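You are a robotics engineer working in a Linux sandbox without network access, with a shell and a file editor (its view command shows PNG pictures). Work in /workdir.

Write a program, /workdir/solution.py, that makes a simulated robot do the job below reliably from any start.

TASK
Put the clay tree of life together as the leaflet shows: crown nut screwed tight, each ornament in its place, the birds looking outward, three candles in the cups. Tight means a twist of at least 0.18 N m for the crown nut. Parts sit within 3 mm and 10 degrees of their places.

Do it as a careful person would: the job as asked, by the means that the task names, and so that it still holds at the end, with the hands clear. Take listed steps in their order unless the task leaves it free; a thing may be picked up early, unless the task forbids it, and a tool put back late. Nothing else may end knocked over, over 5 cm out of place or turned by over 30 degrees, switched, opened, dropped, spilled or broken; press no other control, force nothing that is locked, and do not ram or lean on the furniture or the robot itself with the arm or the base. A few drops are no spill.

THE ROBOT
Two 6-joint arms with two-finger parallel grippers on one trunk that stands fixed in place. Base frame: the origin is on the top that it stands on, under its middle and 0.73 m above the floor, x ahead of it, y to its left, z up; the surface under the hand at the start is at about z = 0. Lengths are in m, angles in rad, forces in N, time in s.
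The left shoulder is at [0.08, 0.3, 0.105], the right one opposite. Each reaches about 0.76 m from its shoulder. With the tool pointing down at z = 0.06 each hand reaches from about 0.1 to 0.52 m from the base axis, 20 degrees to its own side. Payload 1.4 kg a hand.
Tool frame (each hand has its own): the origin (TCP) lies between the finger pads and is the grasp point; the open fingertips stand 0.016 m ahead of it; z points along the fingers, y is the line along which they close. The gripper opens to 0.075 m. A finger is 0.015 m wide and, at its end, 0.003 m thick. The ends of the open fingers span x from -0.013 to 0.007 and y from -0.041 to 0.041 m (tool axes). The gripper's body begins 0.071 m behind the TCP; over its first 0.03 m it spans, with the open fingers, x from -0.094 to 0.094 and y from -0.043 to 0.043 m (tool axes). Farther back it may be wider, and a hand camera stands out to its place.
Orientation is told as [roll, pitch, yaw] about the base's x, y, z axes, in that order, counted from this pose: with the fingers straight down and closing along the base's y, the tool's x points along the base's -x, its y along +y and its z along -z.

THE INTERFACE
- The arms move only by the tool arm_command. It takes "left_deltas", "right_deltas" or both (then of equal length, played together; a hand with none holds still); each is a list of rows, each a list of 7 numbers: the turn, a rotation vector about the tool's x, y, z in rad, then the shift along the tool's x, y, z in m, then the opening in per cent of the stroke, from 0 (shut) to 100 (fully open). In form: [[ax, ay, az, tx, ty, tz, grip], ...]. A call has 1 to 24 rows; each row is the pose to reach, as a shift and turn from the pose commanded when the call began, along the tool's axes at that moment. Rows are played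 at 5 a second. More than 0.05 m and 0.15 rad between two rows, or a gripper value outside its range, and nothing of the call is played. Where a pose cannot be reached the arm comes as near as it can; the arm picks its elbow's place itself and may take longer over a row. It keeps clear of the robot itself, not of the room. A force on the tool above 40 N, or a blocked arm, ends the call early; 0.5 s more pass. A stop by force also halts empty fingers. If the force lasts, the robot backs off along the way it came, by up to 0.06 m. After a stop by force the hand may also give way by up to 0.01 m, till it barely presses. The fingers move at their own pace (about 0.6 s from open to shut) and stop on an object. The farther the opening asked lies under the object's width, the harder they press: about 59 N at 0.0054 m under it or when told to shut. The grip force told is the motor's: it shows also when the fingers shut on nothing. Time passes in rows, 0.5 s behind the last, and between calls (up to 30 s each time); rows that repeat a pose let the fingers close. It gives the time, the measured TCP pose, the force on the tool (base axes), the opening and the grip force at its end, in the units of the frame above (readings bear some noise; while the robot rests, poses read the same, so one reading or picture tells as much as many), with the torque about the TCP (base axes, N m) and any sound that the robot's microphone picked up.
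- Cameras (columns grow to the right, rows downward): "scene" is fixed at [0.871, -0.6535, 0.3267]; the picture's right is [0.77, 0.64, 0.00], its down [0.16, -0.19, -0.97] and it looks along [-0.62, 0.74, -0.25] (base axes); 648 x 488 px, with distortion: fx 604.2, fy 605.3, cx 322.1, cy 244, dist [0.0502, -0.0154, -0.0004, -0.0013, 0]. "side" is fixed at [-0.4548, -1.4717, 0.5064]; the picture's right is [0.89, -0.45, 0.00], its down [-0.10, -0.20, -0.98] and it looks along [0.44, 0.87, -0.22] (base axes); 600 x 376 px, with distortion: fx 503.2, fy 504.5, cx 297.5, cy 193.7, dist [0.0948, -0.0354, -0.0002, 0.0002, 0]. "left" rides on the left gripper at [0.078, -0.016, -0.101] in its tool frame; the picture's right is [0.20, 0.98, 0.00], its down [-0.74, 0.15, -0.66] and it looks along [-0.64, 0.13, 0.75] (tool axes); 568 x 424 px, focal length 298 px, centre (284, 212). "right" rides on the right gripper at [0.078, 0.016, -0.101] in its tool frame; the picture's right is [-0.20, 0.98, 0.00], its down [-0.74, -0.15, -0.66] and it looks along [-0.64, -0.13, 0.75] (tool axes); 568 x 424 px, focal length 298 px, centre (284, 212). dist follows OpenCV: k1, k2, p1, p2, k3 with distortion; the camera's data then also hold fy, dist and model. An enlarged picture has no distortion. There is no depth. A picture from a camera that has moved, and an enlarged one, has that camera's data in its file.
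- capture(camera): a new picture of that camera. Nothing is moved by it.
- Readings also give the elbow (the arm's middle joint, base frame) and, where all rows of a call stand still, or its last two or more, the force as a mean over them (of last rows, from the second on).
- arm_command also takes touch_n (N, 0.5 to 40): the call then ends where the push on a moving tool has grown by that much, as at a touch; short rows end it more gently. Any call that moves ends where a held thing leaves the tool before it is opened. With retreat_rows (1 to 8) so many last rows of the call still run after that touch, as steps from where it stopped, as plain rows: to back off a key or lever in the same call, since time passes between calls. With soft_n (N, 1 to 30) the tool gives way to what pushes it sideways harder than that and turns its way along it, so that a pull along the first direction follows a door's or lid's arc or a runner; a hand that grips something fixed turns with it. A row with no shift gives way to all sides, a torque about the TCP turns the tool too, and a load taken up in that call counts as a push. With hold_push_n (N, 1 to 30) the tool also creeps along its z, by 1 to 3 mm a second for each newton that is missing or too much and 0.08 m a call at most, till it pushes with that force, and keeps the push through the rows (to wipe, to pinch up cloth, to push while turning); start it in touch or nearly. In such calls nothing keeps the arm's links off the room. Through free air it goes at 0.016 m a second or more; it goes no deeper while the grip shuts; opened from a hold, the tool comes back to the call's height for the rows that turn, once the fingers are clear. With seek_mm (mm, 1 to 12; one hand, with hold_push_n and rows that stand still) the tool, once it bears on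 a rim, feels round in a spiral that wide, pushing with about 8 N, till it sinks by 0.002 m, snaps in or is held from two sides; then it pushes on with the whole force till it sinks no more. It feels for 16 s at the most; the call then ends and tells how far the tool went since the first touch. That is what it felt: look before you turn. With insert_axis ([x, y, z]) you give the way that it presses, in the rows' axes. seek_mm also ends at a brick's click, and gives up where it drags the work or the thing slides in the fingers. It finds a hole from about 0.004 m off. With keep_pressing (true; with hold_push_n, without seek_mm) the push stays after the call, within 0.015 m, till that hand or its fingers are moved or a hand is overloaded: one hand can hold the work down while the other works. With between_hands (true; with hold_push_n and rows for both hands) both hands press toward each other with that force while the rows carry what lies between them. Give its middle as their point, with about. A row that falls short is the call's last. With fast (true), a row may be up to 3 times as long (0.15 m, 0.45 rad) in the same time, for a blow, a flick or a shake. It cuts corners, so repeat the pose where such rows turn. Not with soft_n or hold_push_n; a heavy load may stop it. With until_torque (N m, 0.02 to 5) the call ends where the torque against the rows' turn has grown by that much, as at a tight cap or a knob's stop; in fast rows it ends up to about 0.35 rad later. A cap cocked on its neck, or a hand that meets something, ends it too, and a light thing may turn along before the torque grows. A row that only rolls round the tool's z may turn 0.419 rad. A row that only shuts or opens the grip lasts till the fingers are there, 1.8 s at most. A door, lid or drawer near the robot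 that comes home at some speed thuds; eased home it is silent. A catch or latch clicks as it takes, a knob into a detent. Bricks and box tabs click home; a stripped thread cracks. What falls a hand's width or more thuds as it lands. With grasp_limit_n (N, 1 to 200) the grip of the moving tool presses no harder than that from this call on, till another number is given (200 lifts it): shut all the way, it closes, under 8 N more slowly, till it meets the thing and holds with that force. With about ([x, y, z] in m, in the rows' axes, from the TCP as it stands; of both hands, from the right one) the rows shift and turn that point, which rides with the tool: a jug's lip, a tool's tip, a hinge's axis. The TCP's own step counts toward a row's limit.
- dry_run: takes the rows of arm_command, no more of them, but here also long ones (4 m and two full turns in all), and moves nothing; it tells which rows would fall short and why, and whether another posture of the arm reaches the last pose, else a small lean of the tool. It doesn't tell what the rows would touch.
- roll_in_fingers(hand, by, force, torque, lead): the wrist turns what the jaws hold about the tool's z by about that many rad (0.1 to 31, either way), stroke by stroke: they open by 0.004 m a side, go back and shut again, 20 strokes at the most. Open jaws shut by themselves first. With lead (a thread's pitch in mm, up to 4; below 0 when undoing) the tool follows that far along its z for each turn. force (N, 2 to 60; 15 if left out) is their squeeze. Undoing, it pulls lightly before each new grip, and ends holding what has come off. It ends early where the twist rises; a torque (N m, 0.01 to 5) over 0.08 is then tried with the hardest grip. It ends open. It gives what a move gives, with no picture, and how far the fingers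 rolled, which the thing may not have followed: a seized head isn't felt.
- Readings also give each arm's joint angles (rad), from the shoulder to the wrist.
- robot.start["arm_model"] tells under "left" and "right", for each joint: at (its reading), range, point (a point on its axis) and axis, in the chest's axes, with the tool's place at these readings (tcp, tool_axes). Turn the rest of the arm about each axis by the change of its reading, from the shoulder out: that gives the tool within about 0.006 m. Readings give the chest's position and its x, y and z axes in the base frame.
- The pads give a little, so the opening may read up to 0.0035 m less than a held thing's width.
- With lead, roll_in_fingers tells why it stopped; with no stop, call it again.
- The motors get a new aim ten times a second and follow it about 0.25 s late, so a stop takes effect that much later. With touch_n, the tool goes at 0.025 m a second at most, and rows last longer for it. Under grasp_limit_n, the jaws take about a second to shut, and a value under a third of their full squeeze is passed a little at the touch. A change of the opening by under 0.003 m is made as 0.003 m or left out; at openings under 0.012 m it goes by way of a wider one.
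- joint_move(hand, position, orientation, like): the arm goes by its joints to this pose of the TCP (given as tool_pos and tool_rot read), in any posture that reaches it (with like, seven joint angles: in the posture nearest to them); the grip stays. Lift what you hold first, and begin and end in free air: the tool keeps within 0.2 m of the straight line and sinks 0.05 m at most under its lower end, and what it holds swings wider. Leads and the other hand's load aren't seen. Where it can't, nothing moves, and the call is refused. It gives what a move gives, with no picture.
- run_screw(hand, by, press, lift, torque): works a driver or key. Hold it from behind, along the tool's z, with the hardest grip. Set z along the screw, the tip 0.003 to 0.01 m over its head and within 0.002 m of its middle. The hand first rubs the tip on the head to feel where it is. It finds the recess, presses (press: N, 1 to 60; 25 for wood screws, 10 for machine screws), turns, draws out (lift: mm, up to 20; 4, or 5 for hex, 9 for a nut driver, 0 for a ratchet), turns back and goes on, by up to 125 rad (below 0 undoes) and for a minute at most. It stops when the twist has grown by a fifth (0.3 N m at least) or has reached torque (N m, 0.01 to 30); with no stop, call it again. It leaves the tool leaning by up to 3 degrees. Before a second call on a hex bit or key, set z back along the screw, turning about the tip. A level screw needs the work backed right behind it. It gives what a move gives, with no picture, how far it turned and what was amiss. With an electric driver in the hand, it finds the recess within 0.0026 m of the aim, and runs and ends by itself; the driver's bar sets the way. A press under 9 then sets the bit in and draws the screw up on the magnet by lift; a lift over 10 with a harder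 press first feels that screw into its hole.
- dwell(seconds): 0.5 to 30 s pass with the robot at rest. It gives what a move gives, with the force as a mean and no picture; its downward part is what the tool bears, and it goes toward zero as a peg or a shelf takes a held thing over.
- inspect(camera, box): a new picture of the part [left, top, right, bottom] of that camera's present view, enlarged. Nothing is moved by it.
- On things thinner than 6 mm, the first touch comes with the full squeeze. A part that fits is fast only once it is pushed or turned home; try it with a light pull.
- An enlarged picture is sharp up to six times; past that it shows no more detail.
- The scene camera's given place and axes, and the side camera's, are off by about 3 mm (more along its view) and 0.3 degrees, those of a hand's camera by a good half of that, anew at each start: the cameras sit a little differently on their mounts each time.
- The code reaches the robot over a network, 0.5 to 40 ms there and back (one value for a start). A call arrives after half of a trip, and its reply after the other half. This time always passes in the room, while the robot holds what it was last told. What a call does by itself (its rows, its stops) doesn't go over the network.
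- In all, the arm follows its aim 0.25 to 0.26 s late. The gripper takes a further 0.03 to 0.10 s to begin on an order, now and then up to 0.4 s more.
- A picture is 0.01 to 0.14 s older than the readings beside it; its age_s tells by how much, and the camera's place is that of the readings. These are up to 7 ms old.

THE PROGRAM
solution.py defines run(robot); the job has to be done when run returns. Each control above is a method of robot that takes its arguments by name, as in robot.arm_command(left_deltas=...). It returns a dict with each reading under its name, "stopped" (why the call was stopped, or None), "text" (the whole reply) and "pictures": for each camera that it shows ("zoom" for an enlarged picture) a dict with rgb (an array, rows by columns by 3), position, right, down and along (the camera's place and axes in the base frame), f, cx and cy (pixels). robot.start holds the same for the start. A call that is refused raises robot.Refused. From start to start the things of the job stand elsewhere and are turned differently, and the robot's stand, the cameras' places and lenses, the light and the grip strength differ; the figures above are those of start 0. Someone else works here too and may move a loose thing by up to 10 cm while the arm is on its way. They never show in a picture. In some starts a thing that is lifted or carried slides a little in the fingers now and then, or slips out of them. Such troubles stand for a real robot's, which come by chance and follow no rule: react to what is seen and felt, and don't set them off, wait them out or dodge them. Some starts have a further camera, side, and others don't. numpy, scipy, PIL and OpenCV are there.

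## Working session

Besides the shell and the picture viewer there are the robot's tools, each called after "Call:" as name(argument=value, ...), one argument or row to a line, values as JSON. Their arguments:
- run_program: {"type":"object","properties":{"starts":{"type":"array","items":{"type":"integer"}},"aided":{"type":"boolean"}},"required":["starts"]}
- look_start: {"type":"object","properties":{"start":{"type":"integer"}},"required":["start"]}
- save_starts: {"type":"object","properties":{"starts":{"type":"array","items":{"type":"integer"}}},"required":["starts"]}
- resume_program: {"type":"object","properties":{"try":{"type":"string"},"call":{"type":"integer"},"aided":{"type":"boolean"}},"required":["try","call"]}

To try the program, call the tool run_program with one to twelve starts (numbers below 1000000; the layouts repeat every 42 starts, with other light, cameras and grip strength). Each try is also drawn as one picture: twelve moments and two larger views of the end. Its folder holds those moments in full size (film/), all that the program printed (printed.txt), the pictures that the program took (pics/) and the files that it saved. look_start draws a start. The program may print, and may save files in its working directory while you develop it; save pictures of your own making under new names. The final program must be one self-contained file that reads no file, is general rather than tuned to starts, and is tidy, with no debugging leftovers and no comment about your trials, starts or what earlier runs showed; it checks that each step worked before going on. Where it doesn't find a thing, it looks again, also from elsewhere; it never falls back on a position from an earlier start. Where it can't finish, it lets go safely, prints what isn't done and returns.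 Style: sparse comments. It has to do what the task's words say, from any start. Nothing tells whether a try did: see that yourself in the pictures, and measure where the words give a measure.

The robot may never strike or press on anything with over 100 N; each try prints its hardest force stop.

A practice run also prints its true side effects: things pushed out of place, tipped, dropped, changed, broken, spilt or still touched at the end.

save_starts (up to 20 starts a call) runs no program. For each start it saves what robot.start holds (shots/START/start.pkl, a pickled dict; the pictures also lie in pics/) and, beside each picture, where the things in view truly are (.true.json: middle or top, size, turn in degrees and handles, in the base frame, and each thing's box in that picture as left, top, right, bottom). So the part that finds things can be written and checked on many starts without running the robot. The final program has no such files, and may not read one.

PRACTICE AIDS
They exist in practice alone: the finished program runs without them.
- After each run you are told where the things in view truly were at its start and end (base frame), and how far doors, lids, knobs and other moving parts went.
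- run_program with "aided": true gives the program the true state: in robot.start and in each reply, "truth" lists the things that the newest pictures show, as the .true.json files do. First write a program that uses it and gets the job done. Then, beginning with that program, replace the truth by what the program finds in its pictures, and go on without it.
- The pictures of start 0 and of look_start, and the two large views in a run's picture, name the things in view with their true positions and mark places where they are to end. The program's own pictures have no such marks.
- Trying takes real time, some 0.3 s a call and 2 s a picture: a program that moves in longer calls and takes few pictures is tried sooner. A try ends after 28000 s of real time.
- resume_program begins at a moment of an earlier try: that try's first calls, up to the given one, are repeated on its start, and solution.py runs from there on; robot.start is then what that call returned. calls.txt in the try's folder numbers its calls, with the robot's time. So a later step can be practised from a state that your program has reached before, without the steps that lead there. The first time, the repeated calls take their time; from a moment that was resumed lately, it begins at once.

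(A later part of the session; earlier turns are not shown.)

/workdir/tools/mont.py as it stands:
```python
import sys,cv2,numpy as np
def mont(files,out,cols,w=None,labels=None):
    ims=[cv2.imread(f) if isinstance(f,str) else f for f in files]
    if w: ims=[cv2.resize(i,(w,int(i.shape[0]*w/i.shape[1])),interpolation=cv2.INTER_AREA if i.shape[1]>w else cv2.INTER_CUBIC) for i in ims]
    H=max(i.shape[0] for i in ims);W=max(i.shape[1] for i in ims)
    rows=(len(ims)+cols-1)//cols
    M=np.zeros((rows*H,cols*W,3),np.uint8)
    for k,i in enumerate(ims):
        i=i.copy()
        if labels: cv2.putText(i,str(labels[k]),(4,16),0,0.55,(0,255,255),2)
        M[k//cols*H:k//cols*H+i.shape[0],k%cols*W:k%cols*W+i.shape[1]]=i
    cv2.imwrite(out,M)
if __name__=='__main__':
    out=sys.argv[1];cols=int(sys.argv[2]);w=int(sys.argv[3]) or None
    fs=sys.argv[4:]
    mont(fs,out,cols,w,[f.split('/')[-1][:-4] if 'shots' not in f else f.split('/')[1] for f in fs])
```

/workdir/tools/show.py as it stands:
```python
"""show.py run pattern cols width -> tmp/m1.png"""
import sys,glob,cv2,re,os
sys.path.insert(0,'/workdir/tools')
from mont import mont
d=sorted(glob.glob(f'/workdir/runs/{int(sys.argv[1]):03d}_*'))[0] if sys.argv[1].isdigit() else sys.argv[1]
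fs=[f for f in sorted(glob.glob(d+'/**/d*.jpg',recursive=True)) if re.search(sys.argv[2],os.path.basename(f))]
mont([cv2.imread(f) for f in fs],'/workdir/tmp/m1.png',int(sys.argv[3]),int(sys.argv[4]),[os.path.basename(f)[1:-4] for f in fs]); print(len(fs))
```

```bash
cd /workdir && python tools/show.py runs/030_start58 "d00(23|34|53|59|61|64|68|69)_|d02(42|47|49|68|76|87)" 4 380 && cp tmp/m1.png tmp/m2.png; python tools/show.py runs/030_start74 "d00(21|39|54|56|62|68|96)_|d04(07|10|14|22|26)" 4 380; cat src/c_vision.py | sed -n 150,330p
```

```text
14
12
    owner = np.concatenate([np.full(len(p[0]), p[2]) for p in parts])
    keep = view.holds(view.pixels(X), 4)
    X, n, owner = X[keep], n[keep], owner[keep]
    uv = view.pixels(X)
    shown = own + others
    colours = np.array([o.colour for o in shown] + [-1])
    inner, outer, beyond = first_hit(view, shown, np.vstack([uv - 0.3 * n, uv + 0.7 * n, uv + 3 * n])).reshape(3, -1)
    keep = (inner == owner) & (colours[outer] != colours[owner]) & (colours[beyond] == colours[outer])
    return X[keep], n[keep], colours[owner[keep]], colours[outer[keep]]


def find_borders(view, uv, n, inside, outside, reach):
    """How far along each normal the border truly lies, and how clear it is (0 to 1)."""
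    stride = max(1.0, reach / 14)
    half = int(np.ceil(reach / stride)) + 4
    t = np.arange(-half, half + 1) * stride
    rgb = view.sample(uv[:, None] + t[:, None] * n[:, None])
    own = membership(rgb, inside[:, None], view.wood)
    known = (outside >= 0) & (outside < WOOD) & (inside >= GREY)
    own[known] = 1 - membership(rgb[known], outside[known, None], view.wood)
    sums = np.cumsum(own, 1)
    drop = (2 * sums[:, 3:-3] - sums[:, :-6] - sums[:, 6:]) / 3
    mids = t[3:-3] + stride / 2
    change = np.linalg.norm(rgb[:, 5:-1] + rgb[:, 4:-2] - rgb[:, 3:-3] - rgb[:, 2:-4], axis=2) / 2
    metal = inside == METAL
    drop[metal] = np.minimum(change[metal] / 60, 0.7) * (reach <= 6)
    k = np.argmax(drop * (1 - 0.4 * (mids / t[-1]) ** 2), 1)
    rows = np.arange(len(uv))
    at, clear = mids[k], drop[rows, k]
    if stride == 1:
        fine = np.arange(-3.5, 3.6, 0.5)
        rgb = view.sample(uv[:, None] + (at[:, None] + fine)[..., None] * n[:, None])
        slope = ((rgb[:, 2:] - rgb[:, :-2]) ** 2).sum(2) ** 0.5
        j = 1 + np.argmax((slope * np.exp(-(fine[1:-1] / 3) ** 2))[:, 1:-1], 1)
        a, b, c = slope[rows, j - 1], slope[rows, j], slope[rows, j + 1]
        at = at + fine[j + 1] + 0.5 * np.clip((c - a) / np.maximum(4 * b - 2 * a - 2 * c, 1e-6), -1, 1)
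    return at, np.clip(clear, 0, 1)


def information(turns, shifts, R=np.eye(3), lever=np.zeros(3)):
    """Weights of a belief with these spreads (rad, m) along the axes R; lever leads from its pivot to the thing's middle."""
    A = block_diag(R.T, R.T)
    A[3:, :3] = R.T @ np.cross(lever, np.eye(3)).T
    A /= np.r_[np.broadcast_to(turns, 3), np.broadcast_to(shifts, 3)][:, None]
    return A.T @ A


class Fit:
    """A shape's pose, refined until its borders lie on those of the pictures.
    Each view may also slip sideways by its slack, and show all borders a little too far out or in."""

    def __init__(self, views, kind, T, belief, others, reaches):
        self.pose, self.slips = T, np.zeros((len(views), 3))
        self.weights, self.score = belief, 0.0
        hidden = [view.hands + [o for s, P in others for o in outlines(view, s, P)] for view in views]
        prior = block_diag(belief, *(np.diag(1 / np.square([v.slack, v.slack, 1.5e-4])) for v in views))
        for reach in reaches:
            matches = [m for k, view in enumerate(views) for m in self.match(k, view, kind, hidden[k], reach)]
            if not matches:
                return
            for _ in range(4):
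                c = apply(self.pose, kind.centre)
                J, r, clear, noise, wide = (np.concatenate(v) for v in zip(*[self.errors(c, *m) for m in matches]))
                w = clear ** 2 * (clear > 0.25) / (1 + (r / wide) ** 2) ** 2 / noise ** 2
                off = np.r_[gap(T, self.pose)[:3], c - apply(T, kind.centre), self.slips.ravel()]
                spread = inv(J.T @ (J * w[:, None]) + prior)
                step = -spread @ (J.T @ (w * r) + prior @ off)
                self.pose, self.slips = nudged(self.pose, step[:6], c), self.slips + step[6:].reshape(-1, 3)
        self.weights = inv(spread[:6, :6])
        self.score = float(np.sum((clear > 0.3) * np.exp(-(r / wide) ** 2)) / (len(r) + 8))

    def match(self, k, view, kind, hidden, reach):
        scale = view.scale(apply(self.pose, kind.centre))
        X, n, inside, outside = contour(view, kind.shape, self.pose, hidden, np.clip(scale * kind.radius / 30, 2, 6))
        if len(X) < 8:
            return []
        reach = max(reach * MM * scale, 2.5)
        uv = view.pixels(X) + scale * self.slips[k, :2]
        at, clear = find_borders(view, uv, n, inside, outside, reach)
        slip = np.zeros((len(X), self.slips.size))
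        slip[:, 3 * k:3 * k + 3] = scale * np.c_[n, np.ones(len(X))]
        return [(view, apply(inv(self.pose) @ view.pose, X), n, slip, (uv * n).sum(1) + at, clear, reach)]

    def errors(self, c, view, local, n, slip, goal, clear, reach):
        P = apply(self.pose, local)
        X = apply(inv(view.pose), P)
        g = np.c_[n, -(n * X[:, :2]).sum(1) / X[:, 2]] * (view.f / X[:, 2:]) @ view.pose[:3, :3].T
        r = (view.pixels(X) * n).sum(1) + slip @ self.slips.ravel() - goal
        one = np.ones(len(r))
        return np.c_[np.cross(P - c, g), g, slip], r, clear, one * max(1.5, reach / 3), one * max(1.5, reach / 2)


# ---------------------------------------------------------------- finding things

def painted(view, items, shrink, border=0):
    """The colour that each pixel of a shrunk picture from above should have, or -1; items are shapes with poses."""
    canvas = np.full(view.size[::-1] // shrink + 2 * border, -1, np.int16)
    to_camera = inv(view.pose)
    for piece, X in sorted(((p, apply(T, p.points)) for shape, T in items for p in shape), key=lambda p: p[1][:, 2].max()):
        X = apply(to_camera, X)
        if X[:, 2].min() > 0.01:
            corners = cv2.convexHull(np.round((view.pixels(X) / shrink + border - 0.5) * 8).astype(np.int32))
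            cv2.fillConvexPoly(canvas, corners, int(piece.colour), shift=3)
    return canvas


def grown(mask, radius):
    return cv2.distanceTransform((~mask).astype(np.uint8), cv2.DIST_L2, 3) <= radius


class Patch:
    """Coloured pixels that hang together in a shrunk picture."""

    def __init__(self, view, shrink, colours, covered, mask):
        self.view, self.shrink, self.colours, self.covered, self.mask = view, shrink, colours, covered, mask
        self.pixels = (np.argwhere(mask)[:, ::-1] + 0.5) * shrink
        self.middle = self.pixels.mean(0)
        self.point = meet([view], [self.middle], 0.018)
        self.area = len(self.pixels) * (shrink / view.scale(self.point)) ** 2

    def might_be(self, kind):
        share = ALIKE[kind.colour, self.colours[self.mask]].mean()
        return share > 0.25 and 0.18 < self.area / kind.area < 3.5

    def match(self, kind, T, slip=None):
        """How well a kind in this pose covers the patch, and where its middle then shows.
        It is shifted by the slip (m) if one is given, else onto the patch."""
        canvas, middle = painted(self.view, [(kind.shape, T)], self.shrink, 40), apply(T, kind.centre)
        v, u = np.nonzero(canvas >= 0)
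        own, u, v = canvas[v, u], u - 40, v - 40
        shift = np.zeros(2) if slip is None else slip * self.view.scale(middle) / self.shrink
        for again in range(3 * (slip is None), -1, -1):
            x, y = u + round(shift[0]), v + round(shift[1])
            i = np.flatnonzero((x >= 0) & (y >= 0) & (x < self.mask.shape[1]) & (y < self.mask.shape[0]))
            inside = self.mask[y[i], x[i]].sum()
            i = i[~self.covered[y[i], x[i]] & (own[i] < WOOD)]
            if again and len(i):
                shift = self.middle / self.shrink - 0.5 - [u[i].mean(), v[i].mean()]
        score = ALIKE[own[i], self.colours[y[i], x[i]]].sum() / max(len(i) + len(self.pixels) - inside, 0.6 * len(u), 1)
        return score, self.view.project(middle) + shift * self.shrink


def find_patches(view, known, screens, shrink, scale):
    """The patches that neither known things explain nor screens cover, the largest first.
    A motley patch may be two things, so each of its main colours counts as a patch too."""
    size = view.size // shrink
    rgb = view.rgb[shrink // 2::shrink, shrink // 2::shrink][:size[1], :size[0]]
    colours = np.where(rgb.max(-1) > 28, TINT_TABLE[tint(rgb, view.wood)].argmax(-1), GREY)
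    reach, expected = scale * MM / shrink, painted(view, known, shrink)
    covered = grown(painted(view, screens, shrink) >= 0, 2 * reach)
    for colour in range(WOOD):
        covered |= grown(ALIKE[expected, colour] >= 0.5, 7 * reach) & (colours == colour)
    spare = (colours < WOOD) & ~covered
    spare &= grown(~grown(~spare, max(reach, 1)), 2 * reach + 1)
    count, labels = cv2.connectedComponents(grown(spare, 1.5 * reach).astype(np.uint8))
    found = []
    for mask in (spare & (labels == k) for k in range(1, count)):
        shares = np.bincount(colours[mask], minlength=WOOD) / max(mask.sum(), 1)
        parts = [mask & (colours == c) for c in range(WOOD) if 0.2 < shares[c] < 0.75]
        found += [Patch(view, shrink, colours, covered | mask & ~part, part) for part in [mask] + parts if part.sum() > 12]
    return sorted((p for p in found if p.area > 1e-4), key=lambda p: -p.area)


def meet(views, pixels, height):
    """The point nearest to the pixels' rays; the height only settles what they leave open."""
    A, b = 0.01 * np.outer(EZ, EZ), 0.01 * height * EZ
    for view, uv in zip(views, pixels):
        across = np.eye(3) - np.outer(view.direction(uv), view.direction(uv))
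        A, b = A + across, b + across @ view.pose[:3, 3]
    return np.linalg.solve(A + 1e-9 * np.eye(3), b)


def hovers(points, others):
    low = np.r_[points[np.argmin(points[:, 2])] - 0.008 * EZ, 1]
    return low[2] > 0 and not any((piece.planes @ inv(T) @ low).max() < 0.008 for shape, T in others for piece in shape)


def recognise(patches, kinds, others):
    """The kind and pose that best explain patches of one thing in one or more views, after their score."""
    views, guesses, best = [p.view for p in patches], [], (0.0, None, None)
    for kind in kinds:
```

View /workdir/tmp/m2.png

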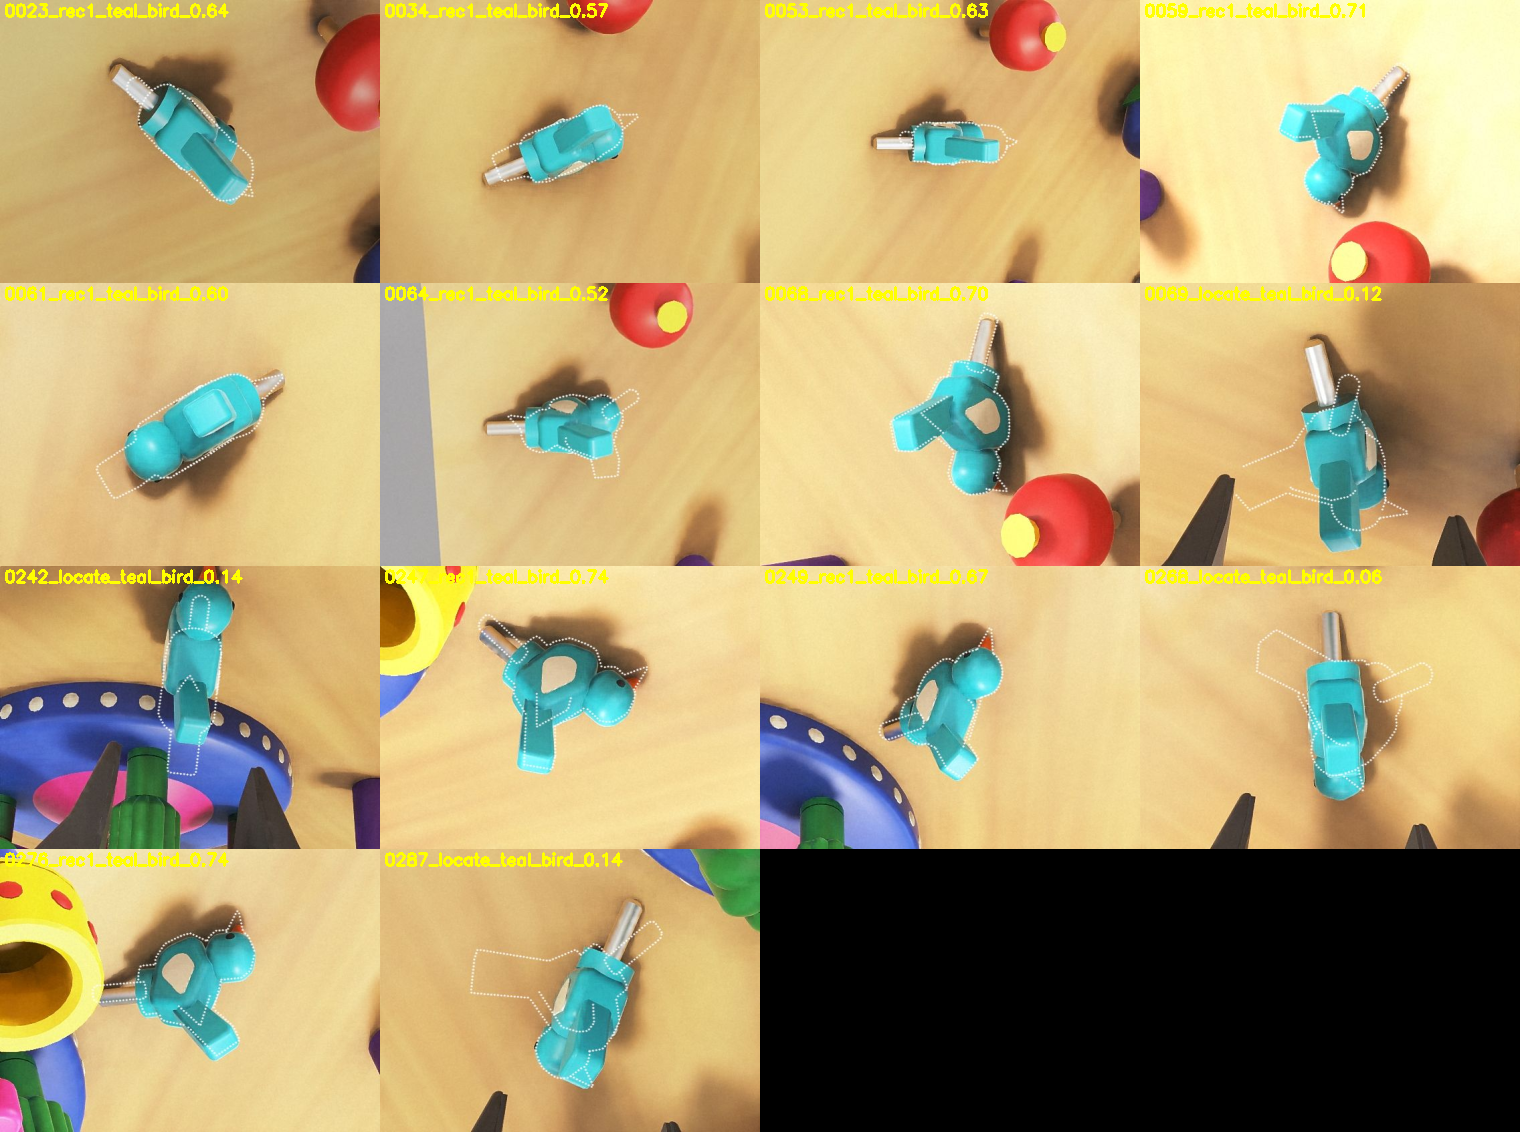

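View /workdir/tmp/m1.png

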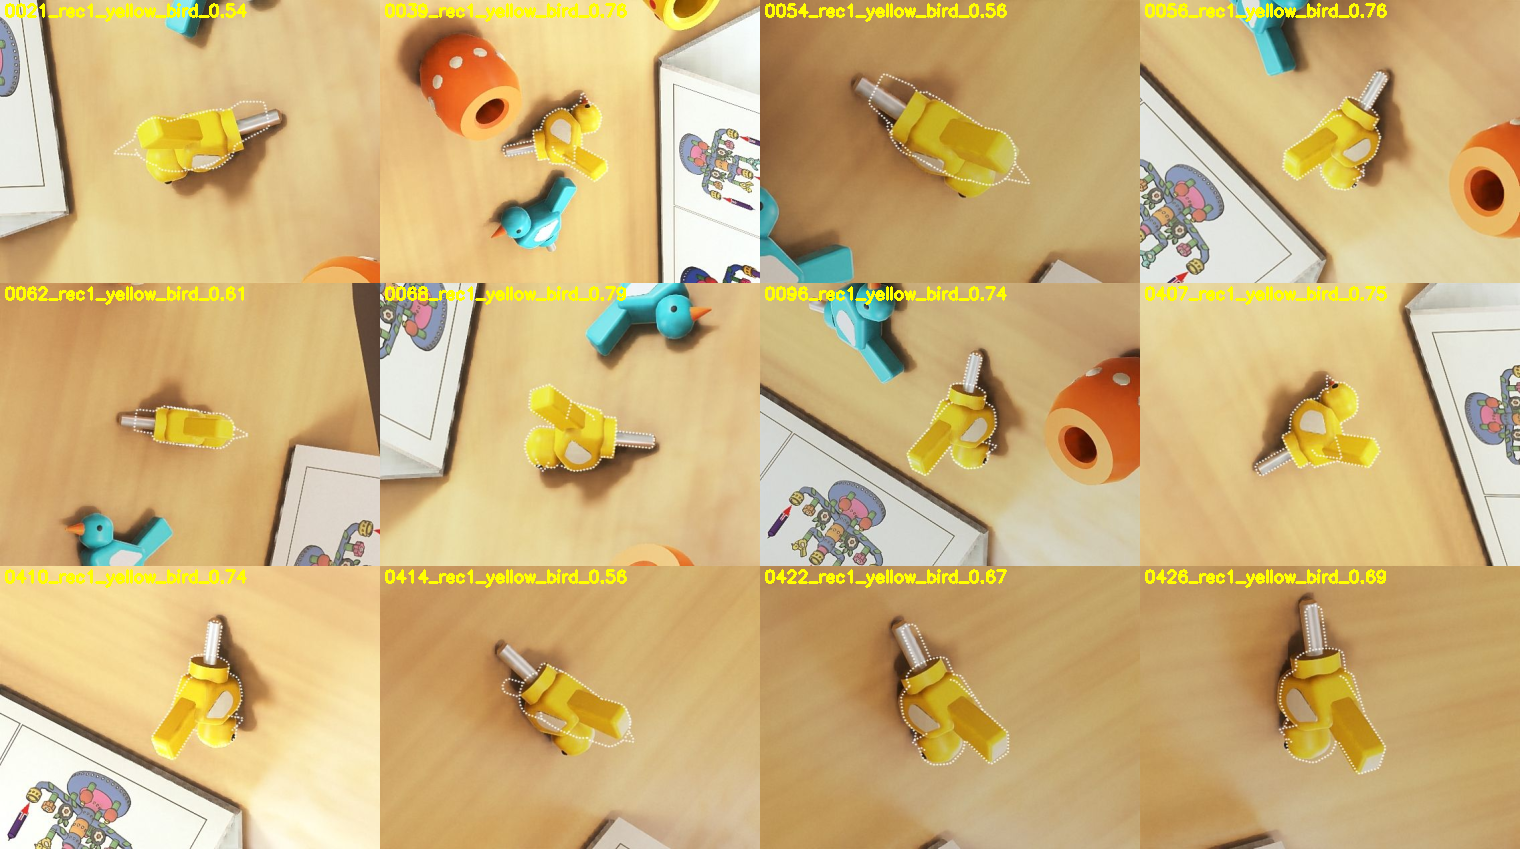

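```bash
cd /workdir && sed -n 326,387p src/c_vision.py; grep -n "^[A-Z]\|carry\|!!\|searched" tmp/b_f1/0.log | cut -c1-180 | tail -n 22; tail -n 3 tmp/b_f1/0.txt | cut -c1-600; cat tmp/b_f1/8.txt | tail -n 3 | cut -c1-300
```

```text
def recognise(patches, kinds, others):
    """The kind and pose that best explain patches of one thing in one or more views, after their score."""
    views, guesses, best = [p.view for p in patches], [], (0.0, None, None)
    for kind in kinds:
        for rest in kind.attitudes:
            height = apply(rest, kind.centre)[2]
            T = shifted(rest, meet(views, [p.middle for p in patches], height) - height * EZ)
            scores, pixels = zip(*[p.match(kind, T) for p in patches])
            T = shifted(T, meet(views, pixels, height) - apply(T, kind.centre))
            guesses.append((np.mean(scores) + 0.02 * (rest[2, 2] > 0.99), kind, T))
    tried = []
    for _, kind, T in sorted(guesses, key=lambda g: -g[0]):
        if len(tried) < 4 and not any(k is kind and kind.apart(T, other) < 0.5 for k, other in tried):
            tried.append((kind, T))
            belief = information([0.1, 0.1, 0.3], [0.01, 0.01, 0.001 if len(views) == 1 else 0.01])
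            fit = Fit(views, kind, T, belief, others, (12, 8, 5, 3, 2, 1) if kind.radius > 0.05 else (5, 3, 2, 1))
            score = 0.65 * np.mean([p.match(kind, fit.pose, s[:2])[0] for p, s in zip(patches, fit.slips)]) + 0.35 * fit.score
            score += 0.03 * (fit.pose[2, 2] > 0.95) - 0.27 * hovers(apply(fit.pose, kind.points), others)
            best = max(best, (score, kind, fit.pose), key=lambda b: b[0])
    return best


def find_disc(view):
    """Where on the table a picture shows the foot's blue ring round its pink middle, after how clearly it does."""
    spots = np.mgrid[0.04:0.64:0.008, -0.64:0.56:0.008, 0:1].reshape(3, -1).T
    shares = {colour: membership(view.rgb, np.array(colour), view.wood) for colour in (BLUE, PINK)}
    scores = 0.0
    for colour, r, z, weight in ((PINK, 30, 22, 0.3), (BLUE, 48, 18, 0.35), (BLUE, 66, 16, 0.35), (BLUE, 90, 16, -0.4)):
        uv = view.project(spots[:, None] + np.c_[disc(0, 0, r, 20), np.full(20, z)] * MM)
        at = np.clip(uv, 0, view.size - 1).astype(int)
        scores = scores + weight * (shares[colour][at[..., 1], at[..., 0]] * view.holds(uv)).mean(1)
    return scores.max(), spots[np.argmax(scores)]


def find_board(views, masks, corners, places):
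    """Where a pale board with these corners stands; places are tried first, masks tell where the hand shows."""
    share = np.linspace(0.08, 0.92, 7)[:, None, None]
    sides = np.roll(corners, -1, 0) - corners
    rim = (corners + share * sides).reshape(-1, 3)
    outward = np.tile(unit(np.roll(sides, 1, 0)), (len(share), 1))

    def scores(poses, offset):
        total, count = 0.0, 0.3
        X = apply(poses, np.vstack([rim - offset * outward, rim + offset * outward]))
        for view, mask in zip(views, masks):
            local = apply(inv(view.pose), X)
            uv = view.pixels(local)
            at = np.clip(uv, 0, view.size - 1).astype(int)
            seen = view.holds(uv) & (local[..., 2] > 0.1) & (local[..., 2] < 0.7) & ~mask[at[..., 1], at[..., 0]]
            inner, outer = np.split(view.rgb.min(-1)[at[..., 1], at[..., 0]], 2, axis=1)
            seen = np.logical_and(*np.split(seen, 2, axis=1))
            total, count = total + seen * np.clip(7 * (inner - outer) / (inner + outer + 1), -1, 1), count + seen
        return (total / count).mean(1)

    best = places[np.argmax(scores(places, 0.008))]
    for step, offset in ((0.003, 0.005), (0.001, 0.003)):
        x = np.array(list(itertools.product(range(-4, 5), repeat=3))) * step
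        poses = pose(spin(2, 4 * x[:, 2]) @ best[:3, :3], best[:3, 3] + x * [1, 1, 0])
        found = scores(poses, offset)
        best = poses[np.argmax(found)]
    return found.max(), best
765:   searched: missing [] unsure [] [call 953 t 1139 real 428]
766:FILL back right cactus [call 953 t 1139 real 428]
767:  carry cactus [ 200.3 -210.9   12.8] tilt 91 right cost 7.13 w 24.5 in part 75 on table 16 -> free spot [ 240.7 -261.9   15. ] [call 953 t 1139 real 437]
782:   searched: missing [] unsure [] [call 977 t 1173 real 440]
783:FILL back right cactus [call 977 t 1173 real 440]
784:  carry cactus [ 222.  -242.7   12.8] tilt 91 right cost 6.9 w 24.5 in part 60 on table 31 -> free spot [ 242.9 -235.7   15. ] [call 977 t 1173 real 449]
799:   searched: missing [] unsure [] [call 1000 t 1199 real 451]
800:FILL back right cactus [call 1000 t 1199 real 451]
801:  carry cactus [ 223.1 -218.3   12.8] tilt 91 right cost 6.97 w 24.5 in part 60 on table 31 -> free spot [ 221.5 -178.1   15. ] [call 1000 t 1199 real 462]
816:   searched: missing [] unsure [] [call 1022 t 1230 real 465]
817:FILL back right cactus [call 1022 t 1230 real 465]
818:  carry cactus [ 217.5 -204.5   12.8] tilt 91 right cost 6.95 w 24.5 in part 60 on table 31 -> free spot [ 247.3 -231.8   15. ] [call 1022 t 1230 real 474]
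833:   searched: missing [] unsure [] [call 1045 t 1260 real 476]
834:FILL back right cactus [call 1045 t 1260 real 476]
835:  carry cactus [ 230.5 -211.7   12.8] tilt 91 right cost 7.27 w 24.5 in part 60 on table 31 -> free spot [ 252.2 -213.9   15. ] [call 1045 t 1260 real 484]
850:   searched: missing [] unsure [] [call 1066 t 1281 real 485]
851:FILL back right cactus [call 1066 t 1281 real 485]
852:  carry cactus [ 228.4 -202.2   12.8] tilt 91 right cost 7.06 w 24.5 in part 75 on table 16 -> free spot [ 207.4 -227.    15. ] [call 1066 t 1281 real 494]
867:   searched: missing [] unsure [] [call 1088 t 1304 real 497]
868:FILL back right cactus [call 1088 t 1304 real 497]
869:  carry cactus [ 201.7 -201.3   12.8] tilt 91 right cost 7.74 w 24.5 in part 60 on table 31 -> free spot [ 225.7 -147.3   15. ] [call 1088 t 1304 real 508]
884:   searched: missing [] unsure [] [call 1109 t 1325 real 510]
HITS 0 []
start 0 sim 1332 calls 637 pics 478 real 509
RESULT 0 FAIL ['back right cactus', 'long bough', 'pink flower', 'orange flower', 'bead', 'short bough', 'crown nut', 'teal bird', 'yellow bird', 'top candle', 'left candle', 'right candle'] False
```

```bash
cd /workdir && for s in 67 71 63 74; do echo == $s; grep -n "!!" -B4 runs/030_start$s/log.txt | grep -v "rec[12]" | cut -c1-190 | head -48; done
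```

```text
== 67
790-  carry teal bird [ 119.2 -144.     7.2] tilt 90 left cost 8.06 w 26.000000000000004 in part 96 on table 15 -> free spot [288.1 319.9   7.2] [call 802 t 1153 real 1957]
791-       locate teal bird 1 0.82 deg [ 0.   0.8 -0.5] mm [-1.8 -3.3  1.4] d382 c805
792-       locate teal bird 2 0.71 deg [ 0.  -0.2  0.4] mm [2.7 0.5 0.1] d383 c808
793-       locate teal bird 2 0.72 deg [-0.2  0.1  0. ] mm [ 0.5 -0.2  0.5] d384 c811
794:  !! TROUBLE Trouble the fingers did not close as they should ['fill', 'carry', 'take', 'pinch', 'pinch'] [call 814 t 1173 real 1974]
--
802-  carry teal bird [ 120.5 -146.9    7.2] tilt 90 left cost 8.46 w 26.000000000000004 in part 101 on table 30 -> free spot [286.6 357.9   7.2] [call 824 t 1189 real 1997]
803-       locate teal bird 1 0.64 deg [-0.1 -0.1 -0. ] mm [-2.   0.5  1.5] d386 c827
804-       locate teal bird 2 0.74 deg [-0.1  0.1  0. ] mm [-0.  -0.4 -0.1] d387 c830
805-       locate teal bird 2 0.72 deg [ 0.   0.2 -0. ] mm [-0.5 -0.1 -0.1] d388 c832
806:  !! TROUBLE Trouble the fingers did not close as they should ['fill', 'carry', 'take', 'pinch', 'pinch'] [call 835 t 1217 real 2018]
--
814-  carry teal bird [ 118.  -146.9    7.2] tilt 90 left cost 9.23 w 26.000000000000004 in part 96 on table 15 -> free spot [426.9 302.    7.2] [call 845 t 1232 real 2043]
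815-       locate teal bird 1 0.82 deg [ 0.3  0.7 11.3] mm [-3.8 -1.8  1.7] d390 c848
816-       locate teal bird 2 0.73 deg [-0.1 -0.1  0.3] mm [ 1.4  0.  -0.5] d391 c851
817-       locate teal bird 2 0.72 deg [-0.3  0.1 -0. ] mm [-0.2 -0.3 -0.2] d392 c855
818:  !! TROUBLE Trouble the fingers did not close as they should ['fill', 'carry', 'take', 'pinch', 'pinch'] [call 858 t 1266 real 2069]
== 71
688-       anchored short bough 1 0.69 deg [-0.2  0.  -0.1] mm [0.1 0.4 0.8]  c661
689-    dots 0.08 -16.3 tree -109.0 [274.   47.2]
690-    swivel -45 off [-3.   5.   4.1] F [1.0, 1.2, 3.9] T [-0.09, 0.01, 0.5] z 161.6
691-       follow_crown short bough 1 0.12 deg [-0.1  0.  -0.9] mm [0.2 0.9 0.8] d321 c663
692:  !! TROUBLE Trouble the short bough is not where it was ['screw', 'tighten', 'firm_up', 'nut_dots', 'follow_crown'] [call 663 t 938 real 1756]
== 63
106-    bear 25.0 off [-6.3  3.6 -3.2] tilt 1.4 F [-1.7, 0.5, -8.7] w 9.7
107-       fit_load foot 1 0.83 deg [-0.3  0.2 -0.1] mm [-0.2 -0.9  1.3] d69 c197
108-       fit_load foot 1 0.81 deg [-0.5  0.1 -0.1] mm [-0.1 -0.8  0.9] d70 c197
109-    set_down [call 197 t 245 real 303]
110:   !! STOP 198 stopped in row 10 (right hand): the held thing left the tool; the commanded pose is now the measured one
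111:  !! TROUBLE Trouble the foot left the fingers ['carry', 'set_down', 'bring', 'travel', 'follow_up'] [call 199 t 249 real 307]
--
177-       anchored foot 1 0.78 deg [-0.1  0.1 -0. ] mm [-1.3 -0.1 -0.9]  c270
178-       sits pomegranate 2 0.76 deg [ 0.  -0.2  0. ] mm [-0.3 -0.4  0.3] d98 c270
179-FILL front right pomegranate [call 270 t 364 real 424]
180-  carry pomegranate [ 473.1 -278.2   22. ] tilt 0 right cost 1.77 w 28.0 in part 0 on table 0 -> front right pomegranate [ 302.3 -393.9   21.6] [call 270 t 364 real 424]
181:   !! SOUND 273 heard: thud
182-       locate pomegranate 1 0.0 deg [0. 0. 0.] mm [0. 0. 0.] d100 c274
183:  !! TROUBLE Trouble the pomegranate is not where it was ['carry', 'take', '__enter__', 'hand_at', 'locate'] [call 274 t 377 real 435]
--
225-    set_down [call 504 t 640 real 741]
226-       fit_load pomegranate 1 0.44 deg [ 0.7 -0.6 -1.1] mm [ 1.2 -0.4  0.9] d123 c506
227-       fit_load pomegranate 1 0.31 deg [-0.4  0.2  0.3] mm [-0.  -0.3  0.1] d124 c506
228-    bear 7.0 off [ 0.8  0.3 -0.8] tilt 0.2 F [-0.3, -0.6, 0.1] w 26.6
229:   !! STOP 508 stopped in row 5 (right hand): the force on the tool changed by as much as was asked; the commanded pose now lies on the row's line, as far along as the tool got
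--
472-    bear 25.0 off [ 0.3 -0.1 -0.1] tilt 0.0 F [0.2, 0.2, -1.2] w 31.5
473-       fit_load bead 1 0.84 deg [-0.3  0.3 -0. ] mm [0.1 0.1 0.3] d237 c776
474-       fit_load bead 1 0.82 deg [-0.1  0.  -0. ] mm [ 0.1 -0.1  0.2] d238 c776
475-    insert [call 776 t 1016 real 1203]
476:   !! STOP 777 stopped in row 5 (right hand): the held thing left the tool; the commanded pose is now the measured one
477:  !! TROUBLE Trouble the bead left the fingers ['carry', 'insert', 'bring', 'travel', 'follow_up'] [call 778 t 1019 real 1206]
== 74
770-  carry teal bird [414.1 -78.5   7.2] tilt 90 right cost 7.89 w 26.000000000000004 in part 119 on table 30 -> free spot [163.4 192.6   7.2] [call 827 t 1052 real 1911]
771-       locate teal bird 1 0.46 deg [ 0.8 -0.1  0.7] mm [ 1.2  2.8 -0.9] d395 c830
772-       locate teal bird 2 0.62 deg [-0.4  0.2 -0.1] mm [-0.9  1.8 -0.4] d396 c834
773-       locate teal bird 2 0.57 deg [ 0.   0.1 -0. ] mm [ 0.1  0.7 -0.2] d397 c837
774:  !! TROUBLE Trouble the fingers did not close as they should ['fill', 'carry', 'take', 'pinch', 'pinch'] [call 839 t 1073 real 1929]
--
790-    set_down [call 865 t 1130 real 1985]
791-       fit_load teal bird 1 0.77 deg [ 0.1 -0.5  0.9] mm [-0.1  1.   0.9] d404 c867
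792-       fit_load teal bird 1 0.76 deg [ 0.1 -0.1  0.2] mm [0.1 0.5 0.5] d405 c867
793-    bear 7.0 off [-0.9 -0.2 -0.6] tilt 0.1 F [-0.7, -0.4, -1.0] w 24.2
794:   !! STOP 870 stopped in row 5 (left hand): the force on the tool changed by as much as was asked; the commanded pose now lies on the row's line, as far along as the tool got
--
925-       sits teal bird 1 0.64 deg [-0.3 -1.7  0.2] mm [-0.4 -0.2  0.4] d511 c1093
926-FILL yellow bird [call 1093 t 1396 real 2365]
927-  carry yellow bird [427.5 -10.1  17.6] tilt 46 right cost 4.11 w 14.0 in part 60 on table 60 -> yellow bird [ 258.4 -131.5  138.7] [call 1093 t 1396 real 2366]
928-       locate yellow bird 1 0.11 deg [-0.4 -0.4  2.1] mm [-9.3 -3.9  3.7] d512 c1095
929:  !! TROUBLE Trouble the yellow bird is not where it was ['carry', 'take', '__enter__', 'hand_at', 'locate'] [call 1095 t 1401 real 2370]
--
944-  carry yellow bird [426.5 -13.   23.8] tilt 4 right cost 2.68 w 14.0 in part 15 on table 11 -> yellow bird [ 258.4 -131.5  138.7] [call 1118 t 1438 real 2412]
945-       locate yellow bird 1 0.45 deg [-2.7  1.1  2. ] mm [-4.2  2.  -5.1] d520 c1120
946-       locate yellow bird 2 0.32 deg [-0.   0.2 -0.9] mm [ 0.6 -1.3 -2.2] d521 c1123
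947-       locate yellow bird 2 0.28 deg [-0.3 -0.3 -3. ] mm [-0.9  0.3  0.1] d522 c1126
948:  !! TROUBLE Trouble the yellow bird is not where it was ['carry', 'take', '__enter__', 'hand_at', 'locate'] [call 1126 t 1449 real 2422]
--
979-  carry yellow bird [424.7 -12.4  23.7] tilt 5 right cost 2.64 w 14.0 in part 15 on table 20 -> yellow bird [ 258.4 -131.5  138.7] [call 1218 t 1601 real 2576]
980-       locate yellow bird 1 0.4 deg [-1.4  1.8  1.3] mm [-6.7  1.1 -2.6] d546 c1221
981-       locate yellow bird 2 0.31 deg [-0.5  0.5 -1.4] mm [ 0.5 -0.1 -1.9] d547 c1224
982-       locate yellow bird 2 0.29 deg [-0.5 -0.8 -3.1] mm [-0.1  0.3 -0. ] d548 c1227
983:  !! TROUBLE Trouble the yellow bird is not where it was ['carry', 'take', '__enter__', 'hand_at', 'locate'] [call 1227 t 1618 real 2591]
--
1072-  carry yellow bird [413.9  -6.7  23.7] tilt 6 right cost 2.98 w 14.0 in part 15 on table 20 -> yellow bird [ 258.4 -131.5  138.7] [call 1407 t 1793 real 2819]
1073-       locate yellow bird 1 0.4 deg [-1.1  1.5  3.1] mm [ 1.6 -1.  -1. ] d631 c1410
1074-       locate yellow bird 2 0.3 deg [-0.2 -0.3 -0.4] mm [ 0.2 -1.3 -0.8] d632 c1413
1075-       locate yellow bird 2 0.29 deg [-1.1 -2.  -0.5] mm [ 2.6 -1.3 -3.4] d633 c1416
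1076:  !! TROUBLE Trouble the yellow bird is not where it was ['carry', 'take', '__enter__', 'hand_at', 'locate'] [call 1416 t 1808 real 2831]
--
1104-FILL yellow bird [call 1515 t 1970 real 2998]
1105-  carry yellow bird [421.9 -12.8  23.6] tilt 9 right cost 2.96 w 14.0 in part 15 on table 23 -> yellow bird [ 258.4 -131.5  138.7] [call 1515 t 1970 real 2999]
1106-       locate yellow bird 1 0.4 deg [-0.2  1.6 -0.4] mm [-6.3  1.7 -1.4] d655 c1518
1107-       locate yellow bird 2 0.29 deg [-0.1  0.6 -2.1] mm [ 0.8 -0.3 -2. ] d656 c1521
1108:  !! TROUBLE Trouble the yellow bird is not where it was ['carry', 'take', '__enter__', 'hand_at', 'locate'] [call 1521 t 1983 real 3010]
--
1131-   searched: missing [] unsure [] [call 1579 t 2055 real 3093]
1132-FILL yellow bird [call 1579 t 2055 real 3093]
1133-  carry yellow bird [434.5 -13.7  23.7] tilt 4 right cost 2.97 w 14.0 in part 30 on table 26 -> yellow bird [ 258.4 -131.5  138.7] [call 1579 t 2055 real 3093]
1134-       locate yellow bird 1 0.26 deg [-0.9 -0.2 -6.6] mm [-13.6   1.8  -2.4] d674 c1582
1135:  !! TROUBLE Trouble the yellow bird is not where it was ['carry', 'take', '__enter__', 'hand_at', 'locate'] [call 1582 t 2064 real 3100]
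--
```

```bash
cd /workdir && grep -n "pinch" runs/030_start67/log.txt | tail -n 14; sed -n 818,840p runs/030_start67/log.txt | cut -c1-190;  sed -n 774,790p runs/030_start74/log.txt | cut -c1-190; python tools/show.py runs/030_start67 "d0(38[2-9]|39[0-7])_" 4 380 && cp tmp/m1.png tmp/m2.png; python tools/show.py runs/030_start74 "d0(39[5-9]|40[0-3])_" 4 380
```

```text
756:    pinch 30.0 -> 29.1 12.1
772:    pinch 30.0 -> 29.0 53.3
794:  !! TROUBLE Trouble the fingers did not close as they should ['fill', 'carry', 'take', 'pinch', 'pinch'] [call 814 t 1173 real 1974]
795:    pinch 26.0 -> 0.0 0.1
806:  !! TROUBLE Trouble the fingers did not close as they should ['fill', 'carry', 'take', 'pinch', 'pinch'] [call 835 t 1217 real 2018]
807:    pinch 26.0 -> 18.9 21.0
818:  !! TROUBLE Trouble the fingers did not close as they should ['fill', 'carry', 'take', 'pinch', 'pinch'] [call 858 t 1266 real 2069]
819:    pinch 26.0 -> 0.0 42.7
829:    pinch 8.6 -> 8.6 36.0
863:    pinch 14.0 -> 13.6 12.8
873:    pinch 8.6 -> 8.8 34.5
902:    pinch 18.0 -> 17.0 21.1
932:    pinch 18.0 -> 17.0 22.1
962:    pinch 18.0 -> 17.0 22.1
  !! TROUBLE Trouble the fingers did not close as they should ['fill', 'carry', 'take', 'pinch', 'pinch'] [call 858 t 1266 real 2069]
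    pinch 26.0 -> 0.0 42.7
RECOVER teal bird [call 860 t 1269 real 2071]
    find_foot [call 864 t 1278 real 2077]
      disc 0.65 [ 256. -120.    0.]
       spot_foot foot 1 0.76 deg [ 0.6  1.1 -0.1] mm [ 1.  -0.5 -0. ] d393 c867
FILL teal bird [call 867 t 1281 real 2087]
  carry teal bird [ 115.5 -149.     7.2] tilt 90 right cost 5.92 w 8.6 in part 76 on table 20 -> teal bird [284.3 -82.  138.7] [call 867 t 1281 real 2090]
       locate teal bird 1 0.81 deg [ 1.1 -0.4  0.5] mm [2.  1.4 2. ] d394 c870
       locate teal bird 2 0.74 deg [0.8 1.6 0. ] mm [-0.1 -0.  -0.3] d395 c873
       locate teal bird 2 0.7 deg [0.4 0.9 0.1] mm [-0.5  0.4 -0.3] d396 c875
    pinch 8.6 -> 8.6 36.0
    bear 25.0 off [-0.5 -0.9 -1.5] tilt 0.3 F [0.5, -0.3, -1.1] w 8.6
       fit_load teal bird 1 0.66 deg [ 0.4 -2.1  2.2] mm [0.6 0.  1.5] d397 c879
       fit_load teal bird 1 0.61 deg [ 0.1 -1.6  1.5] mm [0.5 0.1 0.7] d398 c879
    insert [call 879 t 1311 real 2115]
    post 2 [-116.2  152.5   52.2] own [ -80.4 -114.2   38.5] [call 882 t 1323 real 2131]
       follow_host short bough 2 0.68 deg [ 0.  -0.  -0.2] mm [-2.3  0.5  0.7]  c884
       anchored short bough 1 0.52 deg [-0. -0. -0.] mm [ 1.8 -0.6  1.6]  c884
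       anchored short bough 1 0.71 deg [ 0.  -0.1  0.1] mm [-0.8  0.3  0.2]  c884
       fit_load teal bird 2 0.79 deg [-0.5 -1.2  0.7] mm [-1.6  0.5 -0.6] d399 c884
    bear 18.5 off [-1.6  2.   1.7] tilt 0.5 F [1.5, -0.2, 0.4] w 8.6
       anchored short bough 1 0.56 deg [ 0.  -0.   0.3] mm [0.9 0.4 1.7]  c887
  !! TROUBLE Trouble the fingers did not close as they should ['fill', 'carry', 'take', 'pinch', 'pinch'] [call 839 t 1073 real 1929]
    pinch 26.0 -> 12.8 23.7
RECOVER teal bird [call 841 t 1076 real 1931]
    find_foot [call 845 t 1084 real 1937]
      disc 0.59 [248. -88.   0.]
      disc 0.6 [248. -88.   0.]
       spot_foot foot 1 0.85 deg [ 0.1  0.1 -0. ] mm [ 0.1 -0.2 -0.2] d398 c852
FILL teal bird [call 852 t 1100 real 1956]
  carry teal bird [414.5 -73.1   7.2] tilt 90 left cost 8.25 w 24.0 in part 61 on table 30 -> free spot [244.4 255.9   7.2] [call 852 t 1100 real 1960]
       locate teal bird 1 0.79 deg [ -1.2   0.6 -11.4] mm [-3.4  9.9 -1. ] d399 c855
       locate teal bird 2 0.75 deg [ 0.2  0.3 -0.4] mm [-0.9 -0.3  0.2] d400 c858
       locate teal bird 2 0.74 deg [ 0.2 -0.7  0.4] mm [ 0.1 -1.4 -0.9] d401 c860
    pinch 24.0 -> 24.2 24.6
    bear 25.0 off [-0.4  1.  -1.5] tilt 0.3 F [-0.4, 0.3, -1.3] w 24.2
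       fit_load teal bird 1 0.79 deg [-0.7 -0.2  1.7] mm [0.2 1.3 0.5] d402 c865
       fit_load teal bird 1 0.77 deg [-0.4  0.4  0.6] mm [-0.1  0.6  0. ] d403 c865
    set_down [call 865 t 1130 real 1985]
16
9
```

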